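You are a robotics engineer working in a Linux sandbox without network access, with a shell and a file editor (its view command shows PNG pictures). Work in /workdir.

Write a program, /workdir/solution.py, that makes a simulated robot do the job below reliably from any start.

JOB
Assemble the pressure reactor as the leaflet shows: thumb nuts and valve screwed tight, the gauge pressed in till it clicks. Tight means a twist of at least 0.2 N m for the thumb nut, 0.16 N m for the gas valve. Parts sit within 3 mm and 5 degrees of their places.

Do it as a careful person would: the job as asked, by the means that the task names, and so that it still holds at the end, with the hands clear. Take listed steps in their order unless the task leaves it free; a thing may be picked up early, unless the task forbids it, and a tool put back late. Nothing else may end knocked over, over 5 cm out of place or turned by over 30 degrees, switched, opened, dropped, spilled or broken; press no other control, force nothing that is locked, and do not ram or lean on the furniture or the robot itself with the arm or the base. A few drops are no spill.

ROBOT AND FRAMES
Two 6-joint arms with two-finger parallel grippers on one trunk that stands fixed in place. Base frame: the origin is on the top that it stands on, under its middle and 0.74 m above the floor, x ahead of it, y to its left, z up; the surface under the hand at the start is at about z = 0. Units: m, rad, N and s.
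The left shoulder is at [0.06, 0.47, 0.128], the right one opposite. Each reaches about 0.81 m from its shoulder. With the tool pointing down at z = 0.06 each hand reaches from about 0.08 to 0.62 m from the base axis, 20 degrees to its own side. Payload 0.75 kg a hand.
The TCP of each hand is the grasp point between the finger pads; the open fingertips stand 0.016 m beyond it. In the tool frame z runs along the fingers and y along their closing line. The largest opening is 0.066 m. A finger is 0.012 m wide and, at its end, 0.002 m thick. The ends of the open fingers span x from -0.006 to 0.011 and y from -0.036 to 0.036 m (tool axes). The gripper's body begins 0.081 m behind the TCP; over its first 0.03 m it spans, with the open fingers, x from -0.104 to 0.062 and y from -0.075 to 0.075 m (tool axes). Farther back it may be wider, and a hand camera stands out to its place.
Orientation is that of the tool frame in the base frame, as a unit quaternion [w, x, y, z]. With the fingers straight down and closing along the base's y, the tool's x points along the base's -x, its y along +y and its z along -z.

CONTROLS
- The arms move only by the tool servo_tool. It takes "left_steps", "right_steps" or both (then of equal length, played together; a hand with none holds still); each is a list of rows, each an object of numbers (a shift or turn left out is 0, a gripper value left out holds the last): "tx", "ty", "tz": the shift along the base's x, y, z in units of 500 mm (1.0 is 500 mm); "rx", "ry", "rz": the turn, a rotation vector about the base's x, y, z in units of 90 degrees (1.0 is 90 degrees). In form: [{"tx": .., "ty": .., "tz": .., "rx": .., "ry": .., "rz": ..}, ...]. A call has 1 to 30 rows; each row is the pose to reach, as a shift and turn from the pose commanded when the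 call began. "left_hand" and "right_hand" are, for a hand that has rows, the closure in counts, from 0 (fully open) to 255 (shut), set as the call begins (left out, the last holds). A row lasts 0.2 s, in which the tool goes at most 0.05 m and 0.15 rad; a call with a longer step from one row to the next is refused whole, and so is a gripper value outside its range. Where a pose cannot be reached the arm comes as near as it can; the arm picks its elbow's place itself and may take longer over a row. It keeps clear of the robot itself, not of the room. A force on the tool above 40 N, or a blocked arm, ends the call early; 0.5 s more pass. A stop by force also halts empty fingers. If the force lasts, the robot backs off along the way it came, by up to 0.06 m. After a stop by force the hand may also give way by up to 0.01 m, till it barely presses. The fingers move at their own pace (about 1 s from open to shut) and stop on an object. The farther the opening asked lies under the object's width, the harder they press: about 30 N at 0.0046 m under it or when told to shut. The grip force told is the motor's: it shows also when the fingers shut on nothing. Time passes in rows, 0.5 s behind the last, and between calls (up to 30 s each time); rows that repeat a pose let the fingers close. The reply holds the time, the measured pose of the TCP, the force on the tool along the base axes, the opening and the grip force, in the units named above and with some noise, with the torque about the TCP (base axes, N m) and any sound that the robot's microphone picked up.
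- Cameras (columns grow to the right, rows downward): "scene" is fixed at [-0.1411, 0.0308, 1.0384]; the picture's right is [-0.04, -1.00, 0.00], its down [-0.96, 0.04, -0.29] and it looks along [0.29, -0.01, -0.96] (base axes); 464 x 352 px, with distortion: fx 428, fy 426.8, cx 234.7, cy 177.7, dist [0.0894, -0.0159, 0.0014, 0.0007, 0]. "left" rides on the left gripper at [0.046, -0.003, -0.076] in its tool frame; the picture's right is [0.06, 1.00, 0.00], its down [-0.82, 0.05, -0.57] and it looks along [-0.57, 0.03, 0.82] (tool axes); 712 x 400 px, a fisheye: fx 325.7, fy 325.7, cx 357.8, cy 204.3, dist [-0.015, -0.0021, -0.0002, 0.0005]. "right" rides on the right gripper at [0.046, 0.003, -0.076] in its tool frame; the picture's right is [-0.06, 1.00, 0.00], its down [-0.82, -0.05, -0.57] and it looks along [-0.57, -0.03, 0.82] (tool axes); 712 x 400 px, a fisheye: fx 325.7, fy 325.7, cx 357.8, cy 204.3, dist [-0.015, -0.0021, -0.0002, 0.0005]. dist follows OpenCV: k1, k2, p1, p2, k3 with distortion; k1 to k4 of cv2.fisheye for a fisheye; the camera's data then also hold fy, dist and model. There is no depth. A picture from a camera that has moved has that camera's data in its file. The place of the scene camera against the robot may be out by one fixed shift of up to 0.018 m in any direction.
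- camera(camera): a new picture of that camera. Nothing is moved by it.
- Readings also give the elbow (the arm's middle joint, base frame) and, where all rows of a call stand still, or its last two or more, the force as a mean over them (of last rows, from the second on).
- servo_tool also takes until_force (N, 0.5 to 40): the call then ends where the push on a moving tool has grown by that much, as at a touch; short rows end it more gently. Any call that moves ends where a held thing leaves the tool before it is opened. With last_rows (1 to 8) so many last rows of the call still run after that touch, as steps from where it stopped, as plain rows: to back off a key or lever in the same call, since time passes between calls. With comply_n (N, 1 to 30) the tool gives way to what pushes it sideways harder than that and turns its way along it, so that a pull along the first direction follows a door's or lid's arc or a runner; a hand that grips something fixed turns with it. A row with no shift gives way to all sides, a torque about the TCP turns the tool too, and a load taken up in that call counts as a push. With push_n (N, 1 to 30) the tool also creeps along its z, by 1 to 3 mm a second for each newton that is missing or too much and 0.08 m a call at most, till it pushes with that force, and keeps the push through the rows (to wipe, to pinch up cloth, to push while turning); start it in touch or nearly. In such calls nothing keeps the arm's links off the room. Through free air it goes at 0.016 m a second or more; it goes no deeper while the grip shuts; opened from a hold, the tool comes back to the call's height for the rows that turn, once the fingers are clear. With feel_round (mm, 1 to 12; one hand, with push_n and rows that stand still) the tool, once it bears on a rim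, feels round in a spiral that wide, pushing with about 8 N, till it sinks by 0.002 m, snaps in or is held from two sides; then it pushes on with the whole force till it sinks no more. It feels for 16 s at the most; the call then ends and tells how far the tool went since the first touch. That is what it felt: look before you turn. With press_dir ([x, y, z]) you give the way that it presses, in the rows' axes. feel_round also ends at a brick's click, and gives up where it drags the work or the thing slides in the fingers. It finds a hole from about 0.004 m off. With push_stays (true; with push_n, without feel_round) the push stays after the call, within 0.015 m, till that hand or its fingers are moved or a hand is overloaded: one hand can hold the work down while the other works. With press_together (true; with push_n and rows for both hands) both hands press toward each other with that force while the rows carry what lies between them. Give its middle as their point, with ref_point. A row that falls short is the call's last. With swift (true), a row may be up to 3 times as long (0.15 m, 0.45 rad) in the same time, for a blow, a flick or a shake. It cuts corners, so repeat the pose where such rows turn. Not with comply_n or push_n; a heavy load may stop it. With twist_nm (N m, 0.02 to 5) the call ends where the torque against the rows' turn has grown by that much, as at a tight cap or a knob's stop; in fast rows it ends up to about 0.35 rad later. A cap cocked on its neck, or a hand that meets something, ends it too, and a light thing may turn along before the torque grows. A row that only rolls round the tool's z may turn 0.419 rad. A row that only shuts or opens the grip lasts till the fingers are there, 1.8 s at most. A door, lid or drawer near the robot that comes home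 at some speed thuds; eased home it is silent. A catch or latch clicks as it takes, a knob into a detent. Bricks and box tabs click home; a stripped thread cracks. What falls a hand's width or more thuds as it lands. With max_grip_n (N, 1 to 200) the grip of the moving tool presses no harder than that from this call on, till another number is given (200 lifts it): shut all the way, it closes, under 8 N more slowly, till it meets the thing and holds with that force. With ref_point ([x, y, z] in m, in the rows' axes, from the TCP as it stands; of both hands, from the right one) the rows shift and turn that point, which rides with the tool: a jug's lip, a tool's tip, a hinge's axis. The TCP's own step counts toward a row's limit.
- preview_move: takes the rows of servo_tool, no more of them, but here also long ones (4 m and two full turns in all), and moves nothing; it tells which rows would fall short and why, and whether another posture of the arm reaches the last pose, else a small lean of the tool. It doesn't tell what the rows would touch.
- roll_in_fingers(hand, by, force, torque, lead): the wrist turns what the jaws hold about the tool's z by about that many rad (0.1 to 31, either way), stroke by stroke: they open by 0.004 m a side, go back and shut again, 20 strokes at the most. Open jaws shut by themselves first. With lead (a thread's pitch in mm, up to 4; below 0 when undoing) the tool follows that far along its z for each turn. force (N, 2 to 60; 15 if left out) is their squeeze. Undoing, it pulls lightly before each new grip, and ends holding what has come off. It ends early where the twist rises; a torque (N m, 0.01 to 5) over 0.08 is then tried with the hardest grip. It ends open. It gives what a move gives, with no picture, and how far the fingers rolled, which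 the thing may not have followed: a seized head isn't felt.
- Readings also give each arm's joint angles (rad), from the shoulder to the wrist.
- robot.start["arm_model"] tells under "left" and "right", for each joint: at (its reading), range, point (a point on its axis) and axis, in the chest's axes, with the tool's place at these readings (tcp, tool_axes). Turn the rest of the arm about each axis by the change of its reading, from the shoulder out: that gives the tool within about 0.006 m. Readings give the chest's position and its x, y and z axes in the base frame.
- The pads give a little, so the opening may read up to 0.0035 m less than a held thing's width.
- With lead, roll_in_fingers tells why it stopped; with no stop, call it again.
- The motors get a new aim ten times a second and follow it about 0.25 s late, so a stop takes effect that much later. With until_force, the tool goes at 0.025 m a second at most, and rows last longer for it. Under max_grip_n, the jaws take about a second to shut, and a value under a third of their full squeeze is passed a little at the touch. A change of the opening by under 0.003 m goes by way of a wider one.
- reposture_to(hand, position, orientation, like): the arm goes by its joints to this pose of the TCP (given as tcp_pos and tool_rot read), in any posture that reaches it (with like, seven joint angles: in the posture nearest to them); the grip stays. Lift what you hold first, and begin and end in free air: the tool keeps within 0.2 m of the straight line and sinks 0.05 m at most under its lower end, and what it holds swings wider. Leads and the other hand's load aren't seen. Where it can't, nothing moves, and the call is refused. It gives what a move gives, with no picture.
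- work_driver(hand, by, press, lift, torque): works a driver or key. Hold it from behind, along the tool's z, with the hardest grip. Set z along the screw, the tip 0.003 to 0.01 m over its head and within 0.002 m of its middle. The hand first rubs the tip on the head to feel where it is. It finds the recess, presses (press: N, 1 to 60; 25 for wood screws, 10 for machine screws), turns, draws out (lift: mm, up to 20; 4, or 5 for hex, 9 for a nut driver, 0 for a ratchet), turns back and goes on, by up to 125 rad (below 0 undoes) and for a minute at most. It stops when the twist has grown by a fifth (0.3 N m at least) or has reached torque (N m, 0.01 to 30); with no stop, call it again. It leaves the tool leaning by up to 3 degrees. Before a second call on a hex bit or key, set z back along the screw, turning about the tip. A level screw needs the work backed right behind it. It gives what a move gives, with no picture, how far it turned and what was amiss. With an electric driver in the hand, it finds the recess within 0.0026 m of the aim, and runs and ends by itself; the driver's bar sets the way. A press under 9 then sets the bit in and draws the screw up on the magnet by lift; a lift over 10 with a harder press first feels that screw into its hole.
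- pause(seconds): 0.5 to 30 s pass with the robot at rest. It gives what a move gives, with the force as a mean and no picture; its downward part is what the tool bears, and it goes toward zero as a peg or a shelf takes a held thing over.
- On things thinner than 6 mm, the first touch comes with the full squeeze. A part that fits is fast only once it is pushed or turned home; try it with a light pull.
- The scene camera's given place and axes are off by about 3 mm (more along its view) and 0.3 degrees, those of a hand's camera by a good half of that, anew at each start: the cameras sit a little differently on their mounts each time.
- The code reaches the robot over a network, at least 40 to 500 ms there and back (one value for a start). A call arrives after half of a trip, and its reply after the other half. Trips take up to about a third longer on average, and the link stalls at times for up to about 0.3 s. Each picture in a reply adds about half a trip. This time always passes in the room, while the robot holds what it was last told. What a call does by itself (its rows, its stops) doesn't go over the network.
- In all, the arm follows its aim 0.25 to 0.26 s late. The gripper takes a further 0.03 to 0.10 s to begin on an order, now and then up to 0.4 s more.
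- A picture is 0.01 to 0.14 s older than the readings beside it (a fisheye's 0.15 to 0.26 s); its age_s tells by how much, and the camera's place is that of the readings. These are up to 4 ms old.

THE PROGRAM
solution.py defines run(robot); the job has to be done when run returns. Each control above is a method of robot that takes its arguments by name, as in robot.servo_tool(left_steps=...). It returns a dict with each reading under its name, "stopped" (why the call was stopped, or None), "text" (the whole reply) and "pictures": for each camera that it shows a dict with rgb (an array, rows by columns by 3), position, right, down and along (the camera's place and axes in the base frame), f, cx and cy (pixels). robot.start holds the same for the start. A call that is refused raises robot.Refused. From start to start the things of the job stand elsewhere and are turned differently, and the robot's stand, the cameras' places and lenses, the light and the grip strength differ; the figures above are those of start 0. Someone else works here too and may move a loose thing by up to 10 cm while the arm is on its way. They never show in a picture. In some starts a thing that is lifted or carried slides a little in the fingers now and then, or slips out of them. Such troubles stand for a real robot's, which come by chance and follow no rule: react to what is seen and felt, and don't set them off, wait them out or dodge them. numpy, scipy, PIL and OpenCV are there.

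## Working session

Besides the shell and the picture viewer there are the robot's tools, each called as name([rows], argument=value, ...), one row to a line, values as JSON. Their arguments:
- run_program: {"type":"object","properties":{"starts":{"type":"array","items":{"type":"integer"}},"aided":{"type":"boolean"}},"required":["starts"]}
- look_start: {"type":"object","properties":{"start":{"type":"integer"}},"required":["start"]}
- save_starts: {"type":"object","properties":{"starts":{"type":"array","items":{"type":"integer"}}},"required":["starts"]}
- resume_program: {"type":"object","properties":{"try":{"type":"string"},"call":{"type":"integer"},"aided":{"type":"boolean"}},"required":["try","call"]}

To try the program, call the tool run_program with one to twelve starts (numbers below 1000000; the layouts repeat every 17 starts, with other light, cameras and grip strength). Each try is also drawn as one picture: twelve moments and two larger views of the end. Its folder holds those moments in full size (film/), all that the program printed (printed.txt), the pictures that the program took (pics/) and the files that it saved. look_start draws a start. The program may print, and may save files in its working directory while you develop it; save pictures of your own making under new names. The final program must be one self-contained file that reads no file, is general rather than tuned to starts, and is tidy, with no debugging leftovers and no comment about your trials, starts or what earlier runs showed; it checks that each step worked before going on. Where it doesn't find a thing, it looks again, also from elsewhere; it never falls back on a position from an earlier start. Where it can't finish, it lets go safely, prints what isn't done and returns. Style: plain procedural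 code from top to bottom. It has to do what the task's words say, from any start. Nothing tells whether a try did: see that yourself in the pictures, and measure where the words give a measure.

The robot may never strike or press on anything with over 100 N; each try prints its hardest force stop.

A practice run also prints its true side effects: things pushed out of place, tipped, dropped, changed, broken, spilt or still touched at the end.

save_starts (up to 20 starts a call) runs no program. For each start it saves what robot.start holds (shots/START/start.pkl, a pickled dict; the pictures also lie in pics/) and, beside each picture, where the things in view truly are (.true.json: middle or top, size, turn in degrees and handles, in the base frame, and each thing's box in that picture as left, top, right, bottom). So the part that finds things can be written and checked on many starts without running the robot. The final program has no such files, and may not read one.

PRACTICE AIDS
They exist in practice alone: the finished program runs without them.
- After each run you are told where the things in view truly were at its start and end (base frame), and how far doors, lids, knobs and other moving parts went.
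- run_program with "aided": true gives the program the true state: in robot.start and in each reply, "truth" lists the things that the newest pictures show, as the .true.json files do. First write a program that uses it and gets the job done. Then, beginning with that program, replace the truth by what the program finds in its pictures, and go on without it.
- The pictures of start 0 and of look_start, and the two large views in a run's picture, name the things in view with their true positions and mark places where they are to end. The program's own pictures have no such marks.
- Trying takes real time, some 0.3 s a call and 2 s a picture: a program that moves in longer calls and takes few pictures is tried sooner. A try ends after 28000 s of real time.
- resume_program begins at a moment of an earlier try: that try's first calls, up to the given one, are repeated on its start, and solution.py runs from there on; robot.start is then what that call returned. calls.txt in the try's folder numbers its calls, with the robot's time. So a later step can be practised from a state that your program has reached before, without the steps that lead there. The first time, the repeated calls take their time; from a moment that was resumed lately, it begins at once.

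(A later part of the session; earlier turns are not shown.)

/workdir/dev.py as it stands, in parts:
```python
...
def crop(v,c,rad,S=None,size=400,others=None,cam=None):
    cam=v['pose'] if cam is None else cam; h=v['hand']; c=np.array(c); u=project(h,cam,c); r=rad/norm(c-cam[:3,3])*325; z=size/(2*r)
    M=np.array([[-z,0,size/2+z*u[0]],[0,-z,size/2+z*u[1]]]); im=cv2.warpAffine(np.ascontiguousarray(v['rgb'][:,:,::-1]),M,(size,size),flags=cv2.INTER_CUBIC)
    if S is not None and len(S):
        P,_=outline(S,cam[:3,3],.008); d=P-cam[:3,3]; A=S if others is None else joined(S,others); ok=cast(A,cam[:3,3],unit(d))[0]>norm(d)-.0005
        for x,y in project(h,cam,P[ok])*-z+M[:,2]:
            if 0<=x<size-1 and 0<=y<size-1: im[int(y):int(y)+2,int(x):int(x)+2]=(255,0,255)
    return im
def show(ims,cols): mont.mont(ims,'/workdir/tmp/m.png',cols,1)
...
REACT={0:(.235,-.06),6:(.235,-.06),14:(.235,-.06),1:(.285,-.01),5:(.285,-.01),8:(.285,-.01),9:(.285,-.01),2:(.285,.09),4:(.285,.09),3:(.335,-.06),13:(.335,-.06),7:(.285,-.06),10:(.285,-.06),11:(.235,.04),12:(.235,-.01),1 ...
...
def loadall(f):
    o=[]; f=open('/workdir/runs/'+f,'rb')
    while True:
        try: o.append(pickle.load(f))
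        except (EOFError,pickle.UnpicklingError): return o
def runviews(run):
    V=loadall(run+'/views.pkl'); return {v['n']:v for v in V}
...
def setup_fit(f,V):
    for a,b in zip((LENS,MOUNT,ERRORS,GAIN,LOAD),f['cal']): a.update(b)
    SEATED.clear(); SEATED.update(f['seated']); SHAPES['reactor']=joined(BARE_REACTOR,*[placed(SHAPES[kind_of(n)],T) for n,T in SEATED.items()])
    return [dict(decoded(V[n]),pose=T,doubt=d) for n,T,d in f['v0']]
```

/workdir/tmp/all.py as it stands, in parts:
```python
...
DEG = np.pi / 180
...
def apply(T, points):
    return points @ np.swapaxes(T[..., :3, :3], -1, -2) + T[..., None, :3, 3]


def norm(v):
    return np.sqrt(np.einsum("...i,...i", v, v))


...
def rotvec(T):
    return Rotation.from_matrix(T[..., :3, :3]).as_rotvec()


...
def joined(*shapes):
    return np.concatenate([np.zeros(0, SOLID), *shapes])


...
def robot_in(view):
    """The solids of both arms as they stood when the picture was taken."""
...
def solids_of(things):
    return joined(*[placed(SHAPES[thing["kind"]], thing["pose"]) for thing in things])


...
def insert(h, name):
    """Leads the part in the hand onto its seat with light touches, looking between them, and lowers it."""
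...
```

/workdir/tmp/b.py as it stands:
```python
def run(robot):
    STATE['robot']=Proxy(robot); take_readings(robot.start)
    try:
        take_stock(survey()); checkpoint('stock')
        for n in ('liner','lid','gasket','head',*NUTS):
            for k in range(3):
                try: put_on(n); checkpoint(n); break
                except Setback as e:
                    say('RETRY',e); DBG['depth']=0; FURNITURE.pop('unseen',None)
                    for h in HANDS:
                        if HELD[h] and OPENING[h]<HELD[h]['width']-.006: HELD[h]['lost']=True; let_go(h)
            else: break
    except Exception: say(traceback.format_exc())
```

```bash
cd /workdir; ls runs; ls runs/032_start121 runs/032_start121/film; ls start0 start0/pics; du -sh runs; df -h . | tail -1; cat runs/032_start121/log.txt | cut -c1-220 | tail -150
```

```text
002_start0
003_start0
003_start4
003_start9
004_start4
005_start4
006_start4
007_start4
008_start0
008_start4
008_start9
009_start4
010_start4
011_start4
012_start4
013_start4
014_start4
015_start4
016_start4
017_start4
018_start4
019_start4
020_start4
021_start4
022_start4
023_start4
024_start0
024_start4
024_start9
025_start4
026_start4
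027_start4
028_start4
029_start102
029_start103
029_start104
029_start105
029_start106
029_start107
029_start108
029_start109
029_start110
030_start111
030_start112
030_start113
030_start114
030_start115
030_start116
030_start117
030_start118
030_start119
030_start122
031_start120
031_start121
031_start123
031_start124
032_start120
032_start121
032_start122
032_start125
runs/032_start121:
calls.txt
ck.pkl
film
film.png
fits.pkl
log.txt
mov.pkl
pics
printed.txt
solution.py
views.pkl

runs/032_start121/film:
00_0s.png
01_28s.png
02_68s.png
03_128s.png
04_166s.png
05_207s.png
06_300s.png
07_383s.png
08_489s.png
09_615s.png
10_854s.png
11_948s.png
start0:
pics

start0/pics:
000_left.json
000_left.png
000_right.json
000_right.png
000_scene.json
000_scene.png
1.7G	runs
/dev/vda        252G  3.1G   79G   4% /
308 t658 c144   travel left [320.9  73.2 215.3] [1.3 1.1 2.7]
310 t658 c145   fit#70 [80, 81, 82] reactor m0.71 n923 d[0.3 0.4 1.4] r[0.5 0.3 0.5] e[0.2 0.3 0.2]
310 t658 c145   fit#71 [80, 81, 82] nut m0.76 n245 d[0.2 0.2 1.1] r[-1.2 -0.1  7.8] e[0.1 0.1 0.1]
310 t658 c146   fit#72 [80, 81, 82] reactor m0.63 n923 d[0.1 0.  0.5] r[ 0.1 -0.3 -0.3] e[0.2 0.2 0.1] nut m0.73 n249 d[-0.5 -0.5  0.1] r[-1.3  1.9 -1.6] e[0.1 0.1 0.1]
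310 t658 c146 MEASURE second nut seat [ -0.8  -2.4 149.8] tilt 3.8
313 t664 c146   settle right 3 [-0.8  1.2 -1.5] [0.1 0.  0.2] seat [ -0.9   1.3 146.5] tilt 0.1 [0.1, 4.4, -1.3]
315 t664 c147   fit#73 [83, 84] reactor m0.67 n574 d[-0.4  0.8 -0.4] r[0.2 0.4 0.4] e[0.2 0.3 0.1]
315 t664 c147   fit#74 [83, 84] nut m0.72 n180 d[ 0.2  0.7 -0.9] r[ 0.5  1.  -1.8] e[0.1 0.1 0.1]
315 t664 c148   fit#75 [83, 84] reactor m0.61 n570 d[-0.3 -0.1  0.4] r[0.1 0.  0.1] e[0.2 0.2 0.1] nut m0.64 n186 d[-0.1 -0.3  0.2] r[-1.  -0.8  1.5] e[0.1 0.1 0.1]
315 t664 c148 MEASURE second nut seat [ -1.3   1.6 145.8] tilt 0.7
320 t670 c148   settle right 5 [ 0.2  0.2 -0.2] [0.1 0.1 0.2] seat [  0.1   0.3 142.8] tilt 0.1 [0.6, 0.8, -2.9]
321 t672 c148   glide right [ 1.  -1.6  4. ] seat [  0.9  -1.3 137.6] tilt 0.4 [-1.1, -0.9, 0.5] 24.8 
322 t674 c148   glide right [-1.5 -1.  -2.1] seat [ -0.5  -2.5 144.9] tilt 0.1 [0.5, 0.8, -2.9] 24.8 
327 t678 c148   settle right 5 [-1.  -0.2 -2.7] [-0.3  0.   0.2] seat [ -1.4   0.  140.3] tilt 0.3 [-0.5, 1.6, -3.1]
328 t680 c148   glide right [0.5 0.  3.5] seat [  0.2   0.6 137.1] tilt 0.3 [-2.3, -1.5, 3.3] 24.7 
329 t681 c148   glide right [ 1.4  0.5 -3.3] seat [  1.6   0.8 143.6] tilt 0.4 [-0.4, 0.4, -2.2] 24.5 
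333 t685 c148   settle right 4 [-0.1 -0.1 -1.1] [-0.1  0.2  0. ] seat [ -0.2  -0.9 141.8] tilt 0.2 [1.6, 5.3, -1.2]
334 t687 c148   glide right [-0.8 -0.6  4.2] seat [ -0.8  -1.  137.7] tilt 0.6 [0.0, 0.1, 2.4] 24.4 
335 t688 c148   glide right [-1.4 -1.2 -0.9] seat [ -2.2  -2.1 146.1] tilt 0.5 [0.3, 1.2, -3.1] 24.4 
338 t692 c148   settle right 3 [ 0.1 -0.8 -0.1] [ 0.1  0.1 -0. ] seat [  0.1  -0.7 147.9] tilt 0.1 [-0.9, -3.5, -1.4]
340 t692 c149   fit#76 [85, 86] reactor m0.69 n587 d[ 0.2 -0.1 -0.7] r[-0.1  0.1  0.1] e[0.2 0.3 0.1]
340 t692 c149   fit#77 [85, 86] nut m0.74 n185 d[-0.1  0.4 -0.2] r[-0.4  0.4 -1.4] e[0.1 0.1 0.1]
340 t692 c149   fit#78 [85, 86] reactor m0.63 n587 d[-0.2 -0.4  0.5] r[-0.1 -0.  -0. ] e[0.2 0.2 0.1] nut m0.65 n184 d[-0.1 -0.2  0.4] r[-0.3 -0.1  0.6] e[0.1 0.1 0.1]
340 t692 c149 MEASURE second nut seat [ -0.5  -0.7 148.1] tilt 0.5
345 t698 c149   settle right 5 [-0.5  0.  -0.6] [-0.1 -0.   0.1] seat [  0.1   0.7 142.4] tilt 0.1 [0.8, 3.8, -1.5]
346 t700 c150   glide right [-0.8 -1.   2.1] seat [ -0.3  -0.1 135.6] tilt 0.3 [0.2, 0.4, 0.6] 24.6 
347 t701 c150   glide right [-0.4  0.4  1.5] seat [ -0.7   0.3 134.5] tilt 0.1 [-0.7, 3.4, 4.6] 24.6 
349 t704 c150   glide right [-0.3  0.3 -2.3]  [1.1, 3.9, -0.5] 35.6 
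351 t704 c150   fit#79 [87, 88] reactor m0.60 n715 d[0.3 0.2 0.3] r[ 0.  -0.3 -0.4] e[0.1 0.2 0.2]
351 t704 c150   fit#80 [87, 88] nut m0.77 n182 d[0.3 0.2 0.5] r[ 0.4 -0.7 -9.6] e[0.1 0.1 0.1]
351 t704 c150   fit#81 [87, 88] nut m0.77 n184 d[ 0.3  0.1 -5.4] r[ 0.4 -0.8 -7.2] e[0.1 0.1 0.1]
351 t704 c150 INSPECT second nut [  0.6   0.2 134.6] tilt 0.9 yaw 38.5
351 t704 c150 CHECKPOINT second nut
351 t704 c150 PUT_ON third nut
351 t704 c152 PLAN third nut left w 25.2 open 41.2 slant 12 at [190.2  43.   24.8] relay None
351 t704 c152 PICK third nut
353 t716 c152   travel right [ 170.5 -310.   268.8] [ 0.5 -0.  -1.2]
356 t729 c152   travel left [165.4   2.3  79.1] [ 0.2 -0.7  0.9]
357 t729 c153   fit#82 [89] nut m0.76 n93 d[-0.9  1.1  1.1] r[ 1.6 -1.  -3.6] e[0.3 0.5 0.4]
359 t737 c153   travel left [182.2  33.5  76.1] [ 0.9 -0.1 -2.1]
360 t737 c153   fit#83 [89, 90] nut m0.80 n172 d[ 0.7  0.4 -0.4] r[ 1.3  0.8 -8.1] e[0.1 0.1 0.1]
362 t740 c153   settle left 2 [ 0.9 -1.  -0.1] [ 0.2  0.  -0.1]  [-0.5, -0.4, -2.0]
366 t744 c153   settle left 4 [-0.7  1.2 -0.4] [ 0.4 -0.2 -0.1]  [0.1, -3.0, -0.9]
367 t746 c153   grip left 24.5 25.2 31.8 True
368 t748 c153   glide left [-1.6  0.4 -0.6]  [0.1, -0.3, -2.8] 24.5 
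368 t748 c153 INSERT left third nut
369 t752 c153   travel left [316.9  57.4 206.2] [3.  0.7 1.6]
370 t753 c153   settle left 1 [ 0.2  0.9 -2.6] [0.2 0.1 0.1] seat [  0.1   1.1 153.4] tilt 0.2 [2.9, -5.5, 0.3]
371 t759 c155   travel right [318.  -40.8 235.8] [-0.7 -0.   3.8]
374 t770 c158   travel right [198.  -63.7 192.9] [ 0.7  1.3 -1.6]
376 t770 c159   fit#84 [91, 92, 93] reactor m0.72 n985 d[-0.   0.2  2. ] r[0.2 0.7 0.3] e[0.1 0.2 0.2]
376 t770 c159   fit#85 [91, 92, 93] nut m0.75 n199 d[-0.2 -1.2  0.1] r[-3.2  0.3 -0.1] e[0.1 0.1 0.1]
376 t770 c160   fit#86 [91, 92, 93] reactor m0.63 n989 d[ 0.   0.1 -0.3] r[ 0.1 -0.   0.1] e[0.1 0.2 0.2] nut m0.65 n199 d[-0.1  0.2 -0.4] r[-0.  -0.6  1.7] e[0.1 0.1 0.2]
376 t770 c160 MEASURE third nut seat [ -3.   -0.6 154.6] tilt 3.7
378 t774 c160   settle left 2 [ 0.3 -0.1  0.6] [-0.1  0.  -0. ] seat [  0.3  -0.2 148.6] tilt 0.1 [-0.7, 3.2, -1.4]
380 t774 c160   fit#87 [94, 95] reactor m0.73 n708 d[-0.   0.6  0.9] r[ 0.2  0.1 -0.1] e[0.1 0.2 0.2]
380 t774 c160   fit#88 [94, 95] nut m0.77 n153 d[-0.5 -0.2 -1.5] r[-2.3  3.9 -0.9] e[0.1 0.1 0.1]
380 t774 c161   fit#89 [94, 95] reactor m0.67 n710 d[ 0.   0.1 -0.2] r[ 0. -0. -0.] e[0.1 0.2 0.2] nut m0.67 n166 d[-0.1 -0.2 -0.4] r[-1.6  1.4 -2.8] e[0.1 0.1 0.2]
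380 t774 c161 MEASURE third nut seat [ -2.9  -2.3 146.3] tilt 6.7
385 t781 c161   settle left 5 [0.2 0.5 1.2] [-0.2 -0.   0. ] seat [  0.2   0.4 144.2] tilt 0.2 [-0.9, 1.6, -0.4]
386 t783 c161   glide left [ 0.9 -0.5  4.9] seat [  1.1  -0.8 138.4] tilt 0.5 [-0.6, -1.4, 12.3] 24.5 
387 t784 c161   glide left [-0.  -1.4 -3.6] seat [  0.9  -1.9 143.4] tilt 0.0 [-1.2, 3.2, -1.7] 24.5 
392 t789 c161   settle left 5 [1.3 0.4 1.4] [ 0.  -0.4  0.1] seat [  1.1   0.8 144.4] tilt 0.4 [1.2, -2.9, -1.9]
393 t791 c161   glide left [1.4 0.9 4.9] seat [  1.1   1.2 138.4] tilt 0.4 [2.3, -5.5, 4.5] 24.5 
394 t793 c161   glide left [-1.4 -0.8  1.4] seat [ -0.5   0.1 148.4] tilt 0.7 [-0.6, 0.8, -3.7] 24.5 
398 t796 c162   settle left 4 [-0.2  0.3  0.7] [0.1 0.  0.3] seat [ -0.2  -0.4 143.7] tilt 0.1 [-0.5, 0.3, -3.0]
399 t799 c162   glide left [-0.7 -0.5  3.7] seat [ -0.3  -1.6 137.2] tilt 0.7 [1.2, -6.6, 1.4] 24.5 
400 t800 c162   glide left [ 0.1 -0.3 -1. ] seat [ -0.2  -1.9 146. ] tilt 0.8 [0.4, 1.4, -2.3] 24.5 
401 t801 c162   settle left 1 [-0.6  0.5  0.9] [-0.3  0.  -0.3] seat [ -0.6   0.3 148.9] tilt 0.3 [-2.7, 5.2, -2.4]
403 t801 c162   fit#90 [96, 97] reactor m0.72 n656 d[ 0.2 -0.4  0.1] r[-0.1 -0.1  0. ] e[0.2 0.3 0.2]
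403 t801 c162   fit#91 [96, 97] nut m0.71 n149 d[0.7 0.6 0.9] r[ 3.1 -2.3  0.2] e[0.1 0.1 0.1]
403 t801 c163   fit#92 [96, 97] reactor m0.65 n660 d[ 0.1  0.1 -0.6] r[-0.  -0.1  0.1] e[0.1 0.2 0.2] nut m0.64 n149 d[-0.   0.  -0.6] r[ 0.8 -0.9 -0.8] e[0.1 0.1 0.2]
403 t801 c163 MEASURE third nut seat [  1.4   2.7 149.6] tilt 4.8
406 t806 c163   settle left 3 [ 0.1 -0.2 -1.3] [ 0.1  0.1 -0.2] seat [  0.5   0.6 141.7] tilt 0.2 [1.4, -4.8, 0.2]
407 t808 c163   glide left [0.9 1.8 5.3] seat [  1.7   2.3 138.8] tilt 0.6 [2.4, -6.1, 3.9] 24.5 
408 t809 c163   glide left [-0.6  1.1 -2.7] seat [  1.    3.6 144.3] tilt 0.3 [0.1, -0.4, -2.3] 24.5 
413 t814 c163   settle left 5 [ 0.9 -1.  -0.5] [-0.3 -0.1 -0.3] seat [ -0.1  -1.4 142.5] tilt 0.3 [0.3, 0.2, -2.7]
414 t816 c163   glide left [ 0.5 -0.1  3.2] seat [ -0.1  -0.5 136.8] tilt 0.8 [5.4, -6.6, 4.3] 24.5 
415 t818 c163   glide left [-0.8 -0.2  0.4] seat [ -1.   -0.8 147.4] tilt 0.8 [-0.7, 1.2, -2.5] 24.5 
420 t822 c163   settle left 5 [-0.1  0.6  0.3] [ 0.1 -0.1 -0.2] seat [  1.   -0.1 143.3] tilt 0.1 [1.7, -2.6, -1.8]
421 t824 c163   glide left [-0.7  1.3  0.5] seat [  0.3   0.7 134. ] tilt 0.2 [0.8, -1.1, 0.1] 24.6 
422 t825 c163   glide left [-0.1  0.2  1.1] seat [  0.2   0.8 134.1] tilt 0.1 [-0.3, -0.8, -1.6] 24.5 
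424 t828 c163   glide left [0.2 0.5 1.4]  [-2.2, 5.7, -2.7] 35.8 
426 t828 c164   fit#93 [98, 99] reactor m0.70 n780 d[ 0.  -0.3 -0.3] r[-0.2 -0.   0.1] e[0.2 0.2 0.2]
426 t828 c164   fit#94 [98, 99] nut m0.79 n117 d[0.2 0.7 0.2] r[-2.   0.4 -1.3] e[0.1 0.1 0.1]
426 t828 c164   fit#95 [98, 99] nut m0.76 n141 d[ 0.3  1.  -5.6] r[-1.  -0.9 -5.2] e[0.1 0.1 0.1]
426 t828 c164 INSPECT third nut [  0.1  -0.1 134.2] tilt 2.1 yaw -31.3
426 t828 c164 CHECKPOINT third nut
426 t828 c164 PUT_ON fourth nut
426 t828 c165 PLAN fourth nut right w 25.2 open 41.2 slant 36 at [340.2   5.6  26. ] relay None
426 t828 c165 PICK fourth nut
427 t836 c166   travel left [170.  310.1 268.1] [-0.1  0.2 -1.9]
429 t840 c166   travel right [285.4 -55.  100.9] [-1.1 -1.5 -1.4]
430 t840 c166   fit#96 [100] nut m0.76 n77 d[-0.2 -1.4 -0.4] r[  1.3  -1.2 -14.3] e[0.6 0.6 0.5]
430 t840 c166 SETBACK in travel the right arm has no free way
430 t840 c166 RETRY the right arm has no free way
430 t840 c166 PUT_ON fourth nut
430 t840 c167 PLAN fourth nut right w 25.2 open 41.2 slant 36 at [340.    4.2  25.7] relay None
430 t840 c167 PICK fourth nut
431 t844 c167   travel right [254.4 -23.1 157.6] [-2.9 -1.3 -0.2]
432 t844 c167   fit#97 [101] nut m0.72 n57 d[ 1.5  0.1 -1.2] r[ 0.  -0.3 -0.7] e[1.  0.3 1.1]
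433 t849 c167   travel right [339.7 -29.8  66. ] [-0.5 -1.3 -1.4]
434 t849 c168   fit#98 [101, 102] nut m0.66 n165 d[-1.3 -0.3  1.6] r[ 0.9  0.7 -4.8] e[0.1 0.1 0.1]
436 t852 c168   settle right 2 [-0.4  0.5 -0.6] [ 0.1  0.2 -0.3]  [1.8, 0.8, -1.8]
440 t857 c168   settle right 4 [-0.9 -0.9 -0.5] [-0.1 -0.1  0.1]  [3.1, 3.7, -2.6]
441 t858 c168   grip right 24.7 25.2 31.7 True
442 t860 c168   glide right [-0.8 -1.1 -3.5]  [-0.1, 0.3, -2.6] 24.7 
442 t860 c168 INSERT right fourth nut
443 t866 c168   travel right [250.3 111.1 211.1] [-2.8 -0.7  7. ]
444 t868 c168   settle right 1 [ 0.8 -0.9 -1.4] [-0.2  0.1 -0.3] seat [  0.8  -1.  154.6] tilt 0.2 [-1.1, 0.6, 1.0]
445 t875 c169   travel left [241.7 187.  200.2] [-0.6 -0.4  0. ]
447 t883 c171   travel left [346.4 163.7 234.8] [1.  1.9 1.4]
449 t883 c171   fit#99 [103, 104, 105] reactor m0.77 n1285 d[ 0.4 -3.   1.1] r[-1.   0.1 -0.1] e[0.2 0.2 0.1]
449 t883 c172   fit#100 [103, 104, 105] nut m0.80 n258 d[-1.  -0.6  1.8] r[-1.1  1.7 -0. ] e[0.1 0.1 0.1]
449 t883 c173   fit#101 [103, 104, 105] reactor m0.70 n1287 d[ 0.2 -0.9 -0.2] r[-0.4 -0.1  0.1] e[0.2 0.2 0.1] nut m0.73 n242 d[ 0.4  0.3 -0.3] r[-0.2  0.3  0. ] e[0.1 0.1 0.1]
449 t883 c173 MEASURE fourth nut seat [  0.2  -1.8 151. ] tilt 2.2
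452 t888 c173   settle right 3 [-0.4 -0.4  4.9] [ 0.5 -0.  -0.1] seat [ -0.3  -0.2 152.9] tilt 0.5 [0.2, -1.5, -2.7]
454 t888 c173   fit#102 [106, 107] reactor m0.79 n858 d[-0.5 -0.3  0.1] r[-0.   0.1 -0.1] e[0.2 0.2 0.1]
454 t888 c173   fit#103 [106, 107] nut m0.81 n186 d[ 0.6  0.  -0.2] r[ 0.9 -1.1  0.1] e[0.1 0.1 0.1]
454 t888 c174   fit#104 [106, 107] reactor m0.72 n863 d[-0.  -0.6 -0.2] r[-0.3  0.  -0. ] e[0.2 0.2 0.1] nut m0.74 n192 d[ 0.1  0.3 -0.1] r[-0.3 -0.8 -0. ] e[0.1 0.1 0.1]
454 t888 c174 MEASURE fourth nut seat [  1.3   0.5 152.7] tilt 2.5
459 t895 c174   settle right 5 [ 0.2  0.1 -2. ] [-0.2  0.3 -0.2] seat [  0.1   0.  140.9] tilt 0.3 [-0.1, 6.7, -0.5]
460 t897 c174   glide right [ 0.5 -0.3  5.5] seat [  0.5  -0.1 139. ] tilt 0.5 [2.5, 8.6, 0.9] 24.7 
461 t898 c174   glide right [ 0.3 -0.6  0.3] seat [  1.   -0.9 147.3] tilt 0.5 [-0.5, 0.1, -3.1] 24.7 
466 t903 c174   settle right 5 [-0.3  0.6  1.2] [0.1 0.1 0. ] seat [ -0.7   1.  144.2] tilt 0.1 [1.4, 8.4, 0.2]
467 t905 c174   glide right [-1.  -1.4  6.1] seat [ -1.3  -0.7 139.6] tilt 0.8 [1.1, 8.2, 1.8] 24.7 
468 t906 c174   glide right [-0.7 -1.6 -5.3] seat [ -2.   -2.7 141.7] tilt 0.2 [-1.2, -0.9, -1.7] 24.7 
473 t911 c174   settle right 5 [ 1.1 -0.   0.1] [-0.1  0.3  0.2] seat [  1.   -0.8 143. ] tilt 0.3 [-0.9, -0.1, -1.5]
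474 t913 c175   glide right [1.2 0.3 4.9] seat [  1.4  -0.1 138.5] tilt 0.9 [1.2, 8.9, 2.9] 24.7 
475 t914 c175   glide right [ 0.5 -0.2  1.4] seat [  2.1  -0.4 148.4] tilt 1.2 [-0.4, -2.0, -2.1] 24.7 
478 t918 c175   settle right 3 [ 1.5  0.  -3.7] [-0.3  0.   0. ] seat [  1.4  -0.  144.3] tilt 0.3 [2.1, 9.3, 0.4]
480 t918 c175   fit#105 [108, 109] reactor m0.81 n807 d[0.4 0.8 0.5] r[ 0.2 -0.2  0.2] e[0.3 0.2 0.1]
480 t918 c175   fit#106 [108, 109] nut m0.82 n188 d[-0.1 -0.3 -0.3] r[0.  0.9 0. ] e[0.1 0.1 0.1]
480 t918 c176   fit#107 [108, 109] reactor m0.75 n802 d[ 0.4  0.1 -0.1] r[ 0.  -0.1 -0.1] e[0.2 0.2 0.1] nut m0.74 n203 d[ 0.   0.2 -0.2] r[-0.  -0.8  0.1] e[0.1 0.1 0.1]
480 t918 c176 MEASURE fourth nut seat [  1.2  -0.6 143.4] tilt 0.6
485 t924 c176   settle right 5 [-1.1  0.2 -3.3] [-0.2  0.  -0. ] seat [ -0.6   0.9 139.7] tilt 0.2 [2.1, 8.1, 0.1]
486 t926 c176   glide right [-1.1 -0.7  4.2] seat [ -0.2   0.2 137.8] tilt 0.5 [1.7, 6.3, 1.4] 24.7 
487 t927 c176   glide right [ 0.1 -1.1  0.8] seat [ -0.   -1.2 147.7] tilt 0.4 [0.9, -2.1, -2.8] 24.7 
492 t932 c176   settle right 5 [-0.8  2.8  8.2] [ 0.8 -0.   0.3] seat [ -1.9   2.9 151.3] tilt 0.8 [-0.8, -1.7, -2.7]
493 t935 c176   glide right [-1.6 -0.1  5.5] seat [ -2.5  -0.1 139.1] tilt 0.7 [1.5, 3.3, -0.6] 24.7 
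494 t936 c176   glide right [-0.1 -2.  -7.1] seat [ -2.6  -2.5 139.8] tilt 0.1 [0.1, -0.4, -2.3] 24.7 
499 t941 c177   settle right 5 [ 0.2 -0.1  3.9] [ 0.   0.  -0.2] seat [  1.3  -0.9 146.9] tilt 0.0 [0.0, -0.7, -2.5]
500 t944 c177   glide right [-0.3  0.4  2.9] seat [  0.7   0.1 136.4] tilt 0.8 [1.1, 7.6, 0.8] 24.7 
501 t945 c177   glide right [-0.1  0.2  1.3] seat [  0.6   0.4 134.3] tilt 1.0 [0.5, 8.2, 3.8] 24.7 
503 t948 c177   glide right [-0.6 -1.   0. ]  [1.1, 6.3, 0.9] 36.7 
505 t948 c177   fit#108 [110, 111] reactor m0.75 n901 d[-0.   1.2 -0.2] r[0.5 0.  0.1] e[0.3 0.2 0.1]
505 t948 c177   fit#109 [110, 111] nut m0.83 n179 d[-0.1  0.1  0.5] r[  1.6  -1.1 -12. ] e[0.1 0.1 0.1]
505 t948 c178   fit#110 [110, 111] nut m0.84 n182 d[-0.   0.  -5.5] r[  1.5  -1.  -14.2] e[0.1 0.1 0.1]
505 t948 c178 INSPECT fourth nut [  0.3   0.6 134.5] tilt 1.6 yaw -89.3
505 t948 c178 CHECKPOINT fourth nut
```

View /workdir/runs/032_start121/film.png

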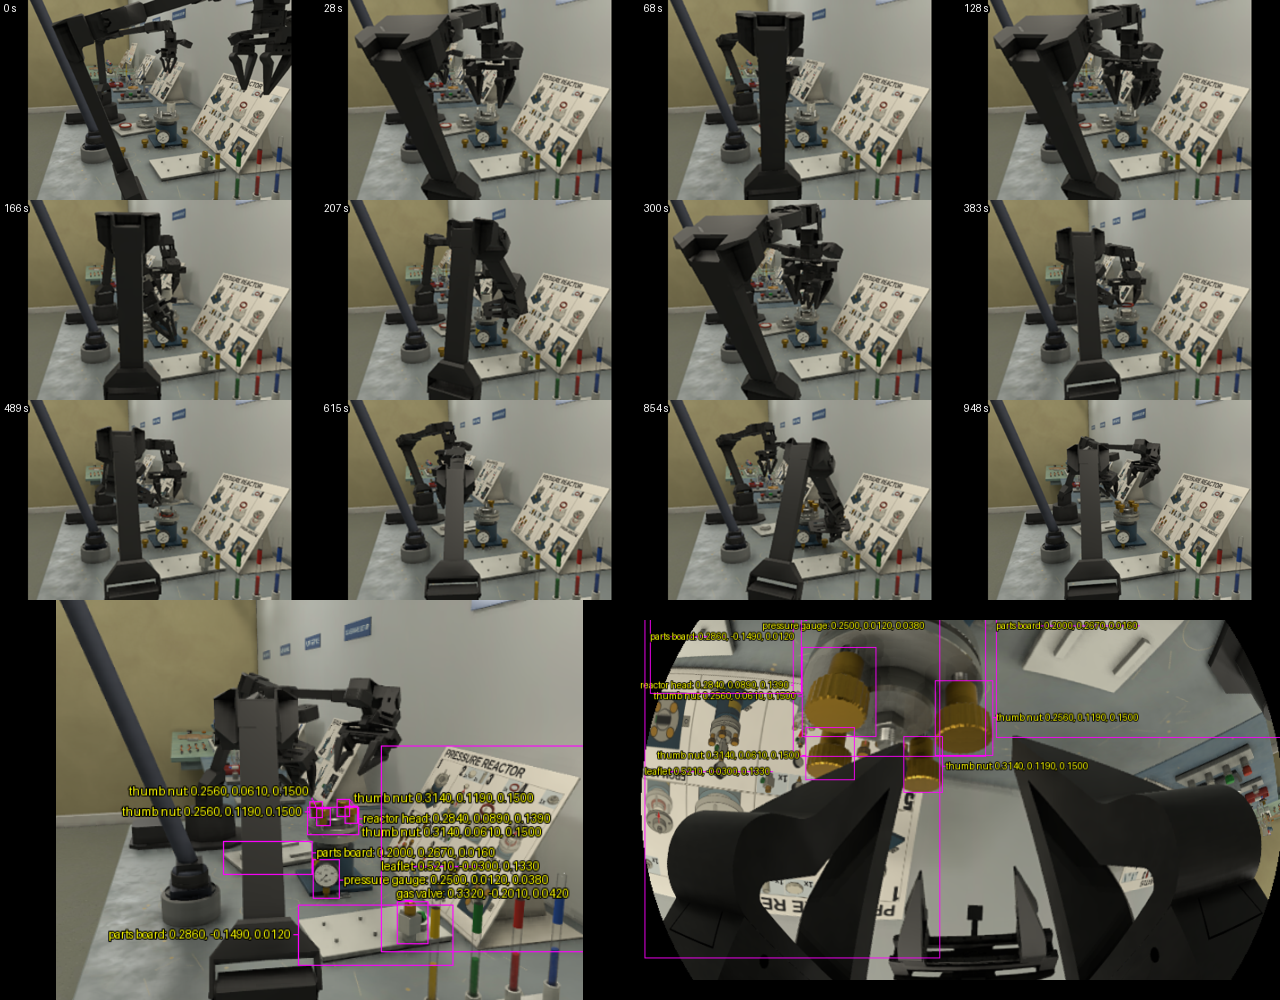

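```bash
cd /workdir; ls tmp | head -80; cat mk.sh; sed -n 120,200p tmp/h.py; cat mont.py; cat tmp/t6.py
```

```text
a.py
all.py
an.py
b.py
c_102.pkl
c_103.pkl
c_104.pkl
c_105.pkl
c_106.pkl
c_107.pkl
c_108.pkl
c_109.pkl
c_110.pkl
c_111.pkl
c_112.pkl
c_113.pkl
c_114.pkl
c_115.pkl
c_116.pkl
c_117.pkl
c_118.pkl
c_119.pkl
c_122.pkl
cal0.pkl
cal4.pkl
cal9.pkl
carve.py
dbg.py
e1.py
e2.py
h.py
m.png
m111.png
m112.png
m116.png
o0
o1
o1.txt
o2.txt
sc0.png
sc1.png
sc2.png
sc3.png
sc4.png
sf.py
sh.py
sh0.pkl
sh4.pkl
t.py
t1.py
t2.py
t3.py
t4.py
t5.py
t6.py
v.py
w_102.pkl
w_103.pkl
w_104.pkl
w_105.pkl
w_106.pkl
w_107.pkl
w_108.pkl
w_109.pkl
w_110.pkl
w_111.pkl
w_112.pkl
w_113.pkl
w_114.pkl
w_115.pkl
w_116.pkl
w_117.pkl
w_118.pkl
w_119.pkl
w_122.pkl
cat src/*.py tmp/dbg.py tmp/b.py > solution.py
    r=call('servo_tool',**{h+'_steps':rows},**kw); e=difference(true(h),a)
    if r['stopped']: CMD[h]=Q[h]
    say('spin',ang,mm(e[3:]),((Q[h]-q)/DEG).round(1),mm(true(h)[:3,3]),r[h+'_contact_force'],r[h+'_wrist_torque'],r[h+'_opening'],round(r['time']-t,1),sound(r) or ''); return r
import sys,cv2,numpy as np
def mont(files,out,cols=2,scale=1.0,rot=False,crop=None):
    ims=[]
    for f in files:
        im=cv2.imread(f) if isinstance(f,str) else f
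        if crop: im=im[crop[1]:crop[3],crop[0]:crop[2]]
        if rot: im=im[::-1,::-1]
        im=cv2.resize(im,None,fx=scale,fy=scale,interpolation=cv2.INTER_CUBIC if scale>1 else cv2.INTER_AREA)
        if isinstance(f,str): cv2.putText(im,f.split('/')[-1][:-4],(4,14),0,0.45,(0,0,255),1)
        ims.append(im)
    h=max(i.shape[0] for i in ims); w=max(i.shape[1] for i in ims)
    ims=[cv2.copyMakeBorder(i,0,h-i.shape[0],0,w-i.shape[1],0) for i in ims]
    while len(ims)%cols: ims.append(ims[0]*0)
    cv2.imwrite(out,np.vstack([np.hstack(ims[i:i+cols]) for i in range(0,len(ims),cols)]))
if __name__=='__main__':
    import argparse
    a=argparse.ArgumentParser(); a.add_argument('f',nargs='+'); a.add_argument('-c',type=int,default=2); a.add_argument('-s',type=float,default=1); a.add_argument('-r',action='store_true'); a.add_argument('-o',default='/workdir/tmp/m.png'); a.add_argument('-k',type=int,nargs=4)
    a=a.parse_args(); mont(a.f,a.o,a.c,a.s,a.r,a.k)
import sys; sys.path.insert(0,'/workdir')
from dev import *
M=loadall(sys.argv[1]+'/mov.pkl'); a,b=int(sys.argv[2]),int(sys.argv[3])
for m in M:
    if a<=m['n']<=b:
        h=m['h']; LOAD[h]=m['load']; lag=m['aims'][-1]-m['q']+droop(h,m['q'])
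        print(m['n'],h[0],'T' if m['touching'] else ' ',len(m['aims']),'dc',((m['aims'][-1]-m['c0'])/DEG).round(2),'dq',((m['q']-m['q0'])/DEG).round(2),'lag',(lag/DEG).round(2))
print(friction(h,m['q'])/DEG)
```

```bash
cd /workdir; cat > tmp/t7.py <<'E'
import sys; sys.path.insert(0,'/workdir')
from dev import *
for run in sys.argv[1:]:
    F=loadall(run+'/fits.pkl'); V=runviews(run); s=int(run.split('start')[1]); print(run,REACT[s%17])
    for k,f in enumerate(F):
        t=f['t1'][0]
        if t['kind']=='reactor':
            T=t['pose']; top=apply(T,np.array([[0,0,.13]]))[0]-[*REACT[s%17],.13]
            print(k,'call',f['call'],'own',V[f['v0'][-1][0]]['hand'][0],len(f['v0']),len(f['t1']),'seated',len(f['seated']),'m%.2f'%t['match'],'top',(top*1e3).round(1),'rot',(rotvec(T)/DEG).round(1),'per view',(t['tally'][:,0]/(t['tally'][:,1]+1)).round(2),t['tally'][:,1].round(0),'cam',[round(norm(a[:3,3]-b[1][:3,3])*1e3,1) for a,b in zip(f['v1'],f['v0'])][:-1])
E
python3 tmp/t7.py 032_start122 032_start120 | cut -c1-200
```

```text
032_start122 (0.335, -0.06)
2 call 64 own l 3 1 seated 0 m0.73 top [-2.1  0.1  1.2] rot [ 0.1 -0.4 -0.5] per view [0.73 0.73 0.72] [322. 272.  85.] cam [np.float64(3.6), np.float64(4.4)]
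4 call 64 own l 3 2 seated 0 m0.67 top [-1.9  0.2  1. ] rot [-0.1 -0.5 -0.9] per view [0.67 0.67 0.68] [328. 275.  84.] cam [np.float64(1.4), np.float64(1.9)]
5 call 67 own l 2 1 seated 0 m0.69 top [-1.6 -0.1  0.7] rot [-0.5 -0.6 -0. ] per view [0.69 0.71] [255. 103.] cam [np.float64(4.3)]
7 call 67 own l 2 2 seated 0 m0.62 top [-1.5 -0.1  1.1] rot [-0.7 -0.5 -0.2] per view [0.62 0.63] [255. 102.] cam [np.float64(1.5)]
8 call 92 own l 2 1 seated 0 m0.65 top [-2.  -0.1  2.3] rot [0.1 0.2 0. ] per view [0.66 0.63] [320. 318.] cam [np.float64(4.6)]
14 call 110 own l 3 1 seated 1 m0.67 top [-3.3  0.6  2.3] rot [-0.1 -0.2 -0.5] per view [0.63 0.57 0.85] [283. 286. 233.] cam [np.float64(4.0), np.float64(3.7)]
16 call 110 own l 3 2 seated 1 m0.63 top [-3.3  0.6  2.2] rot [-0.2 -0.3 -0.5] per view [0.58 0.53 0.81] [282. 289. 236.] cam [np.float64(1.6), np.float64(1.8)]
17 call 113 own l 2 1 seated 1 m0.66 top [-3.3  0.6  2.3] rot [-0.3 -0.2 -0.7] per view [0.53 0.83] [285. 232.] cam [np.float64(2.3)]
19 call 113 own l 2 2 seated 1 m0.63 top [-3.3  0.6  1.7] rot [-0.5 -0.1 -0.7] per view [0.5  0.79] [279. 231.] cam [np.float64(3.3)]
20 call 122 own l 2 1 seated 1 m0.62 top [-3.3  0.4  2.2] rot [-0.5 -0.3 -0.5] per view [0.44 0.77] [347. 414.] cam [np.float64(2.9)]
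26 call 142 own l 3 1 seated 2 m0.69 top [-3.1  0.5  1.1] rot [-0.4  0.  -0.6] per view [0.65 0.6  0.8 ] [300. 323. 320.] cam [np.float64(2.2), np.float64(2.8)]
28 call 142 own l 3 2 seated 2 m0.66 top [-3.2  0.6  1. ] rot [-0.5 -0.  -0.6] per view [0.6  0.56 0.81] [306. 325. 313.] cam [np.float64(4.1), np.float64(1.5)]
29 call 147 own l 2 1 seated 2 m0.73 top [-3.2  0.5  1. ] rot [-0.3  0.  -0.6] per view [0.59 0.85] [303. 345.] cam [np.float64(2.9)]
31 call 147 own l 2 2 seated 2 m0.70 top [-3.2  0.4  1.3] rot [-0.2 -0.1 -0.6] per view [0.58 0.81] [305. 345.] cam [np.float64(1.2)]
32 call 158 own l 2 1 seated 2 m0.72 top [-3.1  0.7  2. ] rot [-0.5 -0.1 -0.6] per view [0.64 0.79] [351. 363.] cam [np.float64(4.2)]
38 call 177 own l 3 1 seated 3 m0.57 top [-3.2 -3.3  1.3] rot [ 0.3 -0.4  0.1] per view [0.51 0.61 0.  ] [279. 399.   0.] cam [np.float64(2.9), np.float64(1.9)]
40 call 177 own l 3 2 seated 3 m0.53 top [-2.8  1.   0.9] rot [ 0.5 -0.3  0. ] per view [0.48 0.56 0.  ] [265. 402.   0.] cam [np.float64(5.0), np.float64(5.0)]
41 call 182 own l 2 1 seated 3 m0.53 top [-3.3 -1.6  2.1] rot [ 0.4 -0.5 -0.3] per view [0.54 0.  ] [344.   0.] cam [np.float64(3.0)]
43 call 182 own l 2 2 seated 3 m0.52 top [-2.8  0.5  0.6] rot [-0.  -0.8 -0.5] per view [0.52 0.  ] [357.   0.] cam [np.float64(2.2)]
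44 call 193 own l 2 1 seated 3 m0.39 top [-3.3  2.1 15.4] rot [-1.7 -0.5 -0.6] per view [0.29 0.48] [397. 437.] cam [np.float64(17.8)]
49 call 209 own r 2 1 seated 4 m0.32 top [-4.4  2.6 12.9] rot [-1.3  0.1 -0.4] per view [0.38 0.23] [254. 170.] cam [np.float64(4.0)]
50 call 214 own r 2 1 seated 4 m0.35 top [-5.   2.9 11.9] rot [-1.6  0.1 -0.4] per view [0.42 0.27] [284. 201.] cam [np.float64(2.7)]
52 call 214 own r 2 2 seated 4 m0.29 top [-6.5  3.3 17.2] rot [-1.3  0.2  0.2] per view [0.34 0.23] [284. 203.] cam [np.float64(5.4)]
53 call 218 own r 2 1 seated 4 m0.40 top [-5.7  3.8 14.9] rot [-1.3 -0.2 -0. ] per view [0.46 0.32] [297. 213.] cam [np.float64(2.3)]
55 call 218 own r 2 2 seated 4 m0.36 top [-6.2  4.  17.2] rot [-0.6 -0.6  0.1] per view [0.42 0.27] [300. 207.] cam [np.float64(1.8)]
56 call 229 own r 2 1 seated 4 m0.38 top [-6.7  2.7 17.4] rot [-0.8  0.1 -0.2] per view [0.47 0.25] [299. 217.] cam [np.float64(3.0)]
032_start120 (0.285, -0.01)
2 call 66 own l 3 1 seated 0 m0.65 top [7.2 3.8 3. ] rot [-0.  -0.5 -0.3] per view [0.67 0.54 0.85] [291. 289. 147.] cam [np.float64(4.6), np.float64(3.0)]
4 call 66 own l 3 2 seated 0 m0.58 top [7.3 3.6 3.7] rot [ 0.4 -0.1 -0.6] per view [0.61 0.44 0.79] [288. 284. 165.] cam [np.float64(1.5), np.float64(0.4)]
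5 call 69 own l 2 1 seated 0 m0.67 top [7.6 3.7 2.7] rot [ 0.3 -0.2 -0.3] per view [0.56 0.84] [276. 182.] cam [np.float64(2.8)]
7 call 69 own l 2 2 seated 0 m0.59 top [7.7 3.4 1.9] rot [ 0.4 -0.1 -0.2] per view [0.49 0.77] [291. 178.] cam [np.float64(0.4)]
8 call 80 own l 2 1 seated 0 m0.69 top [7.7 3.5 2.7] rot [-0.7 -0.1 -0.2] per view [0.58 0.8 ] [313. 338.] cam [np.float64(6.2)]
14 call 102 own l 3 1 seated 1 m0.63 top [7.2 3.2 2.8] rot [-0.7 -0.   0.2] per view [0.56 0.53 0.82] [306. 306. 273.] cam [np.float64(5.5), np.float64(6.5)]
16 call 102 own l 3 2 seated 1 m0.57 top [7.2 3.2 2.6] rot [-0.7  0.   0.2] per view [0.49 0.47 0.78] [303. 307. 268.] cam [np.float64(2.2), np.float64(1.5)]
17 call 105 own l 2 1 seated 1 m0.68 top [7.4 3.3 2.8] rot [-0.9  0.   0. ] per view [0.52 0.83] [282. 300.] cam [np.float64(5.6)]
19 call 105 own l 2 2 seated 1 m0.62 top [7.4 3.4 2.4] rot [-1.1  0.1 -0.1] per view [0.46 0.77] [281. 301.] cam [np.float64(2.2)]
20 call 113 own l 2 1 seated 1 m0.62 top [7.2 3.4 3.2] rot [-0.7  0.1 -0.1] per view [0.52 0.7 ] [316. 421.] cam [np.float64(5.0)]
26 call 131 own l 3 1 seated 2 m0.62 top [7.6 3.3 2.5] rot [-0.9  0.2 -0.2] per view [0.57 0.49 0.83] [368. 334. 279.] cam [np.float64(4.6), np.float64(5.4)]
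28 call 131 own l 3 2 seated 2 m0.54 top [7.7 3.6 3.7] rot [-1.2  0.4 -0.3] per view [0.5  0.4  0.75] [365. 325. 280.] cam [np.float64(3.3), np.float64(2.5)]
29 call 134 own l 2 1 seated 2 m0.66 top [7.8 3.2 2.6] rot [-1.   0.3 -0.2] per view [0.51 0.82] [294. 291.] cam [np.float64(6.0)]
31 call 134 own l 2 2 seated 2 m0.61 top [7.7 3.1 2.5] rot [-0.6  0.3 -0.3] per view [0.44 0.79] [296. 296.] cam [np.float64(2.8)]
32 call 142 own l 2 1 seated 2 m0.65 top [7.5 2.5 3. ] rot [-0.1  0.   0. ] per view [0.54 0.73] [339. 458.] cam [np.float64(4.2)]
38 call 162 own l 3 1 seated 3 m0.50 top [6.4 3.5 2.2] rot [-0.6 -0.1  0. ] per view [0.52 0.47 0.  ] [375. 334.   0.] cam [np.float64(1.8), np.float64(1.6)]
40 call 162 own l 3 2 seated 3 m0.43 top [7.4 3.2 5.8] rot [-0.1 -0.2 -0.1] per view [0.45 0.41 0.  ] [377. 336.   0.] cam [np.float64(3.3), np.float64(1.2)]
41 call 165 own l 2 1 seated 3 m0.43 top [6.1 2.1 4. ] rot [ 0.1 -0.6  0.2] per view [0.43 0.  ] [328.   0.] cam [np.float64(1.9)]
43 call 165 own l 2 2 seated 3 m0.39 top [7.  3.1 4.6] rot [-0.1 -0.4 -0.1] per view [0.39 0.  ] [325.   0.] cam [np.float64(2.1)]
44 call 185 own l 2 1 seated 3 m0.42 top [6.3 1.6 3.3] rot [ 0.3 -0.7  0.4] per view [0.42 0.  ] [323.   0.] cam [np.float64(1.5)]
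46 call 185 own l 2 2 seated 3 m0.38 top [7.  1.3 4.7] rot [ 0.6 -0.5  0.5] per view [0.38 0.  ] [314.   0.] cam [np.float64(2.1)]
47 call 206 own l 3 1 seated 3 m0.48 top [6.2 3.1 2.6] rot [ 0.2 -0.4 -0.2] per view [0.48 0.49 0.  ] [345. 349.   0.] cam [np.float64(1.2), np.float64(2.1)]
49 call 206 own l 3 2 seated 3 m0.43 top [7.5 3.2 3.2] rot [-0.   0.1 -0.2] per view [0.44 0.42 0.  ] [320. 341.   0.] cam [np.float64(2.5), np.float64(3.7)]
50 call 227 own l 2 1 seated 3 m0.49 top [6.  3.2 2.4] rot [-0.2 -0.1 -0.7] per view [0.49 0.  ] [347.   0.] cam [np.float64(1.4)]
52 call 227 own l 2 2 seated 3 m0.41 top [7.  2.3 5.8] rot [-0.6  0.  -0.9] per view [0.41 0.  ] [343.   0.] cam [np.float64(3.3)]
53 call 250 own l 2 1 seated 3 m0.43 top [4.2 0.9 2.5] rot [ 0.1 -1.  -0.4] per view [0.43 0.  ] [365.   0.] cam [np.float64(3.4)]
55 call 250 own l 2 2 seated 3 m0.43 top [5.7 1.7 4.4] rot [-0.  -0.7 -0.8] per view [0.44 0.  ] [354.   0.] cam [np.float64(3.3)]
56 call 270 own l 3 1 seated 3 m0.52 top [6.2 2.8 2.8] rot [-0.4 -0.5 -0.2] per view [0.53 0.5  0.  ] [379. 331.   0.] cam [np.float64(1.4), np.float64(2.1)]
58 call 270 own l 3 2 seated 3 m0.44 top [7.  4.9 4.7] rot [ 0.4 -0.5 -0.3] per view [0.45 0.42 0.  ] [379. 333.   0.] cam [np.float64(1.6), np.float64(1.5)]
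59 call 273 own l 2 1 seated 3 m0.41 top [6.4 3.  3.7] rot [ 0.5 -0.8  0.4] per view [0.41 0.  ] [305.   0.] cam [np.float64(2.0)]
61 call 273 own l 2 2 seated 3 m0.36 top [7.5 1.1 3.8] rot [ 0.4 -0.6  0.4] per view [0.36 0.  ] [294.   0.] cam [np.float64(3.0)]
62 call 293 own l 2 1 seated 3 m0.42 top [6.4 1.1 2.8] rot [ 0.5 -0.8  0.3] per view [0.42 0.  ] [298.   0.] cam [np.float64(1.2)]
64 call 293 own l 2 2 seated 3 m0.37 top [6.9 0.6 4.9] rot [ 0.1 -0.7  0.1] per view [0.37 0.  ] [286.   0.] cam [np.float64(3.8)]
65 call 319 own l 3 1 seated 3 m0.45 top [5.9 2.  2.4] rot [ 0.2 -0.8  0.5] per view [0.41 0.48 0.  ] [329. 371.   0.] cam [np.float64(2.2), np.float64(1.9)]
67 call 319 own l 3 2 seated 3 m0.40 top [7.2 3.2 5.2] rot [-0.1 -0.4  0. ] per view [0.38 0.41 0.  ] [308. 375.   0.] cam [np.float64(6.6), np.float64(2.8)]
68 call 337 own l 2 1 seated 3 m0.38 top [ 6.8  2.4 16.9] rot [ 0.9 -0.2 -0.2] per view [0.26 0.47] [377. 448.] cam [np.float64(14.4)]
```

```bash
cd /workdir; cat > tmp/sf2.py <<'E'
import sys; sys.path.insert(0,'/workdir')
from dev import *
# usage: sf2.py run radius z fit:view ...
run=sys.argv[1]; rad=float(sys.argv[2]); z=float(sys.argv[3]); F=loadall(run+'/fits.pkl'); V=runviews(run); ims=[]
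for a in sys.argv[4:]:
    k,i=map(int,a.split(':')); f=F[k]; W=setup_fit(f,V); v=W[i]; v['pose']=f['v1'][i]; r=[t for t in f['t1']+f['others'] if t['kind']=='reactor'][0]; c=r['pose'][:3,3]+[0,0,z]
    ims+=[crop(v,c,rad,None,640),crop(v,c,rad,solids_of(f['t1']),640,joined(solids_of(f['others']),robot_in(v)))]
show(ims,2)
E
python3 tmp/sf2.py 032_start120 0.09 0.11 40:0 40:1
```

```text
(no output)
```

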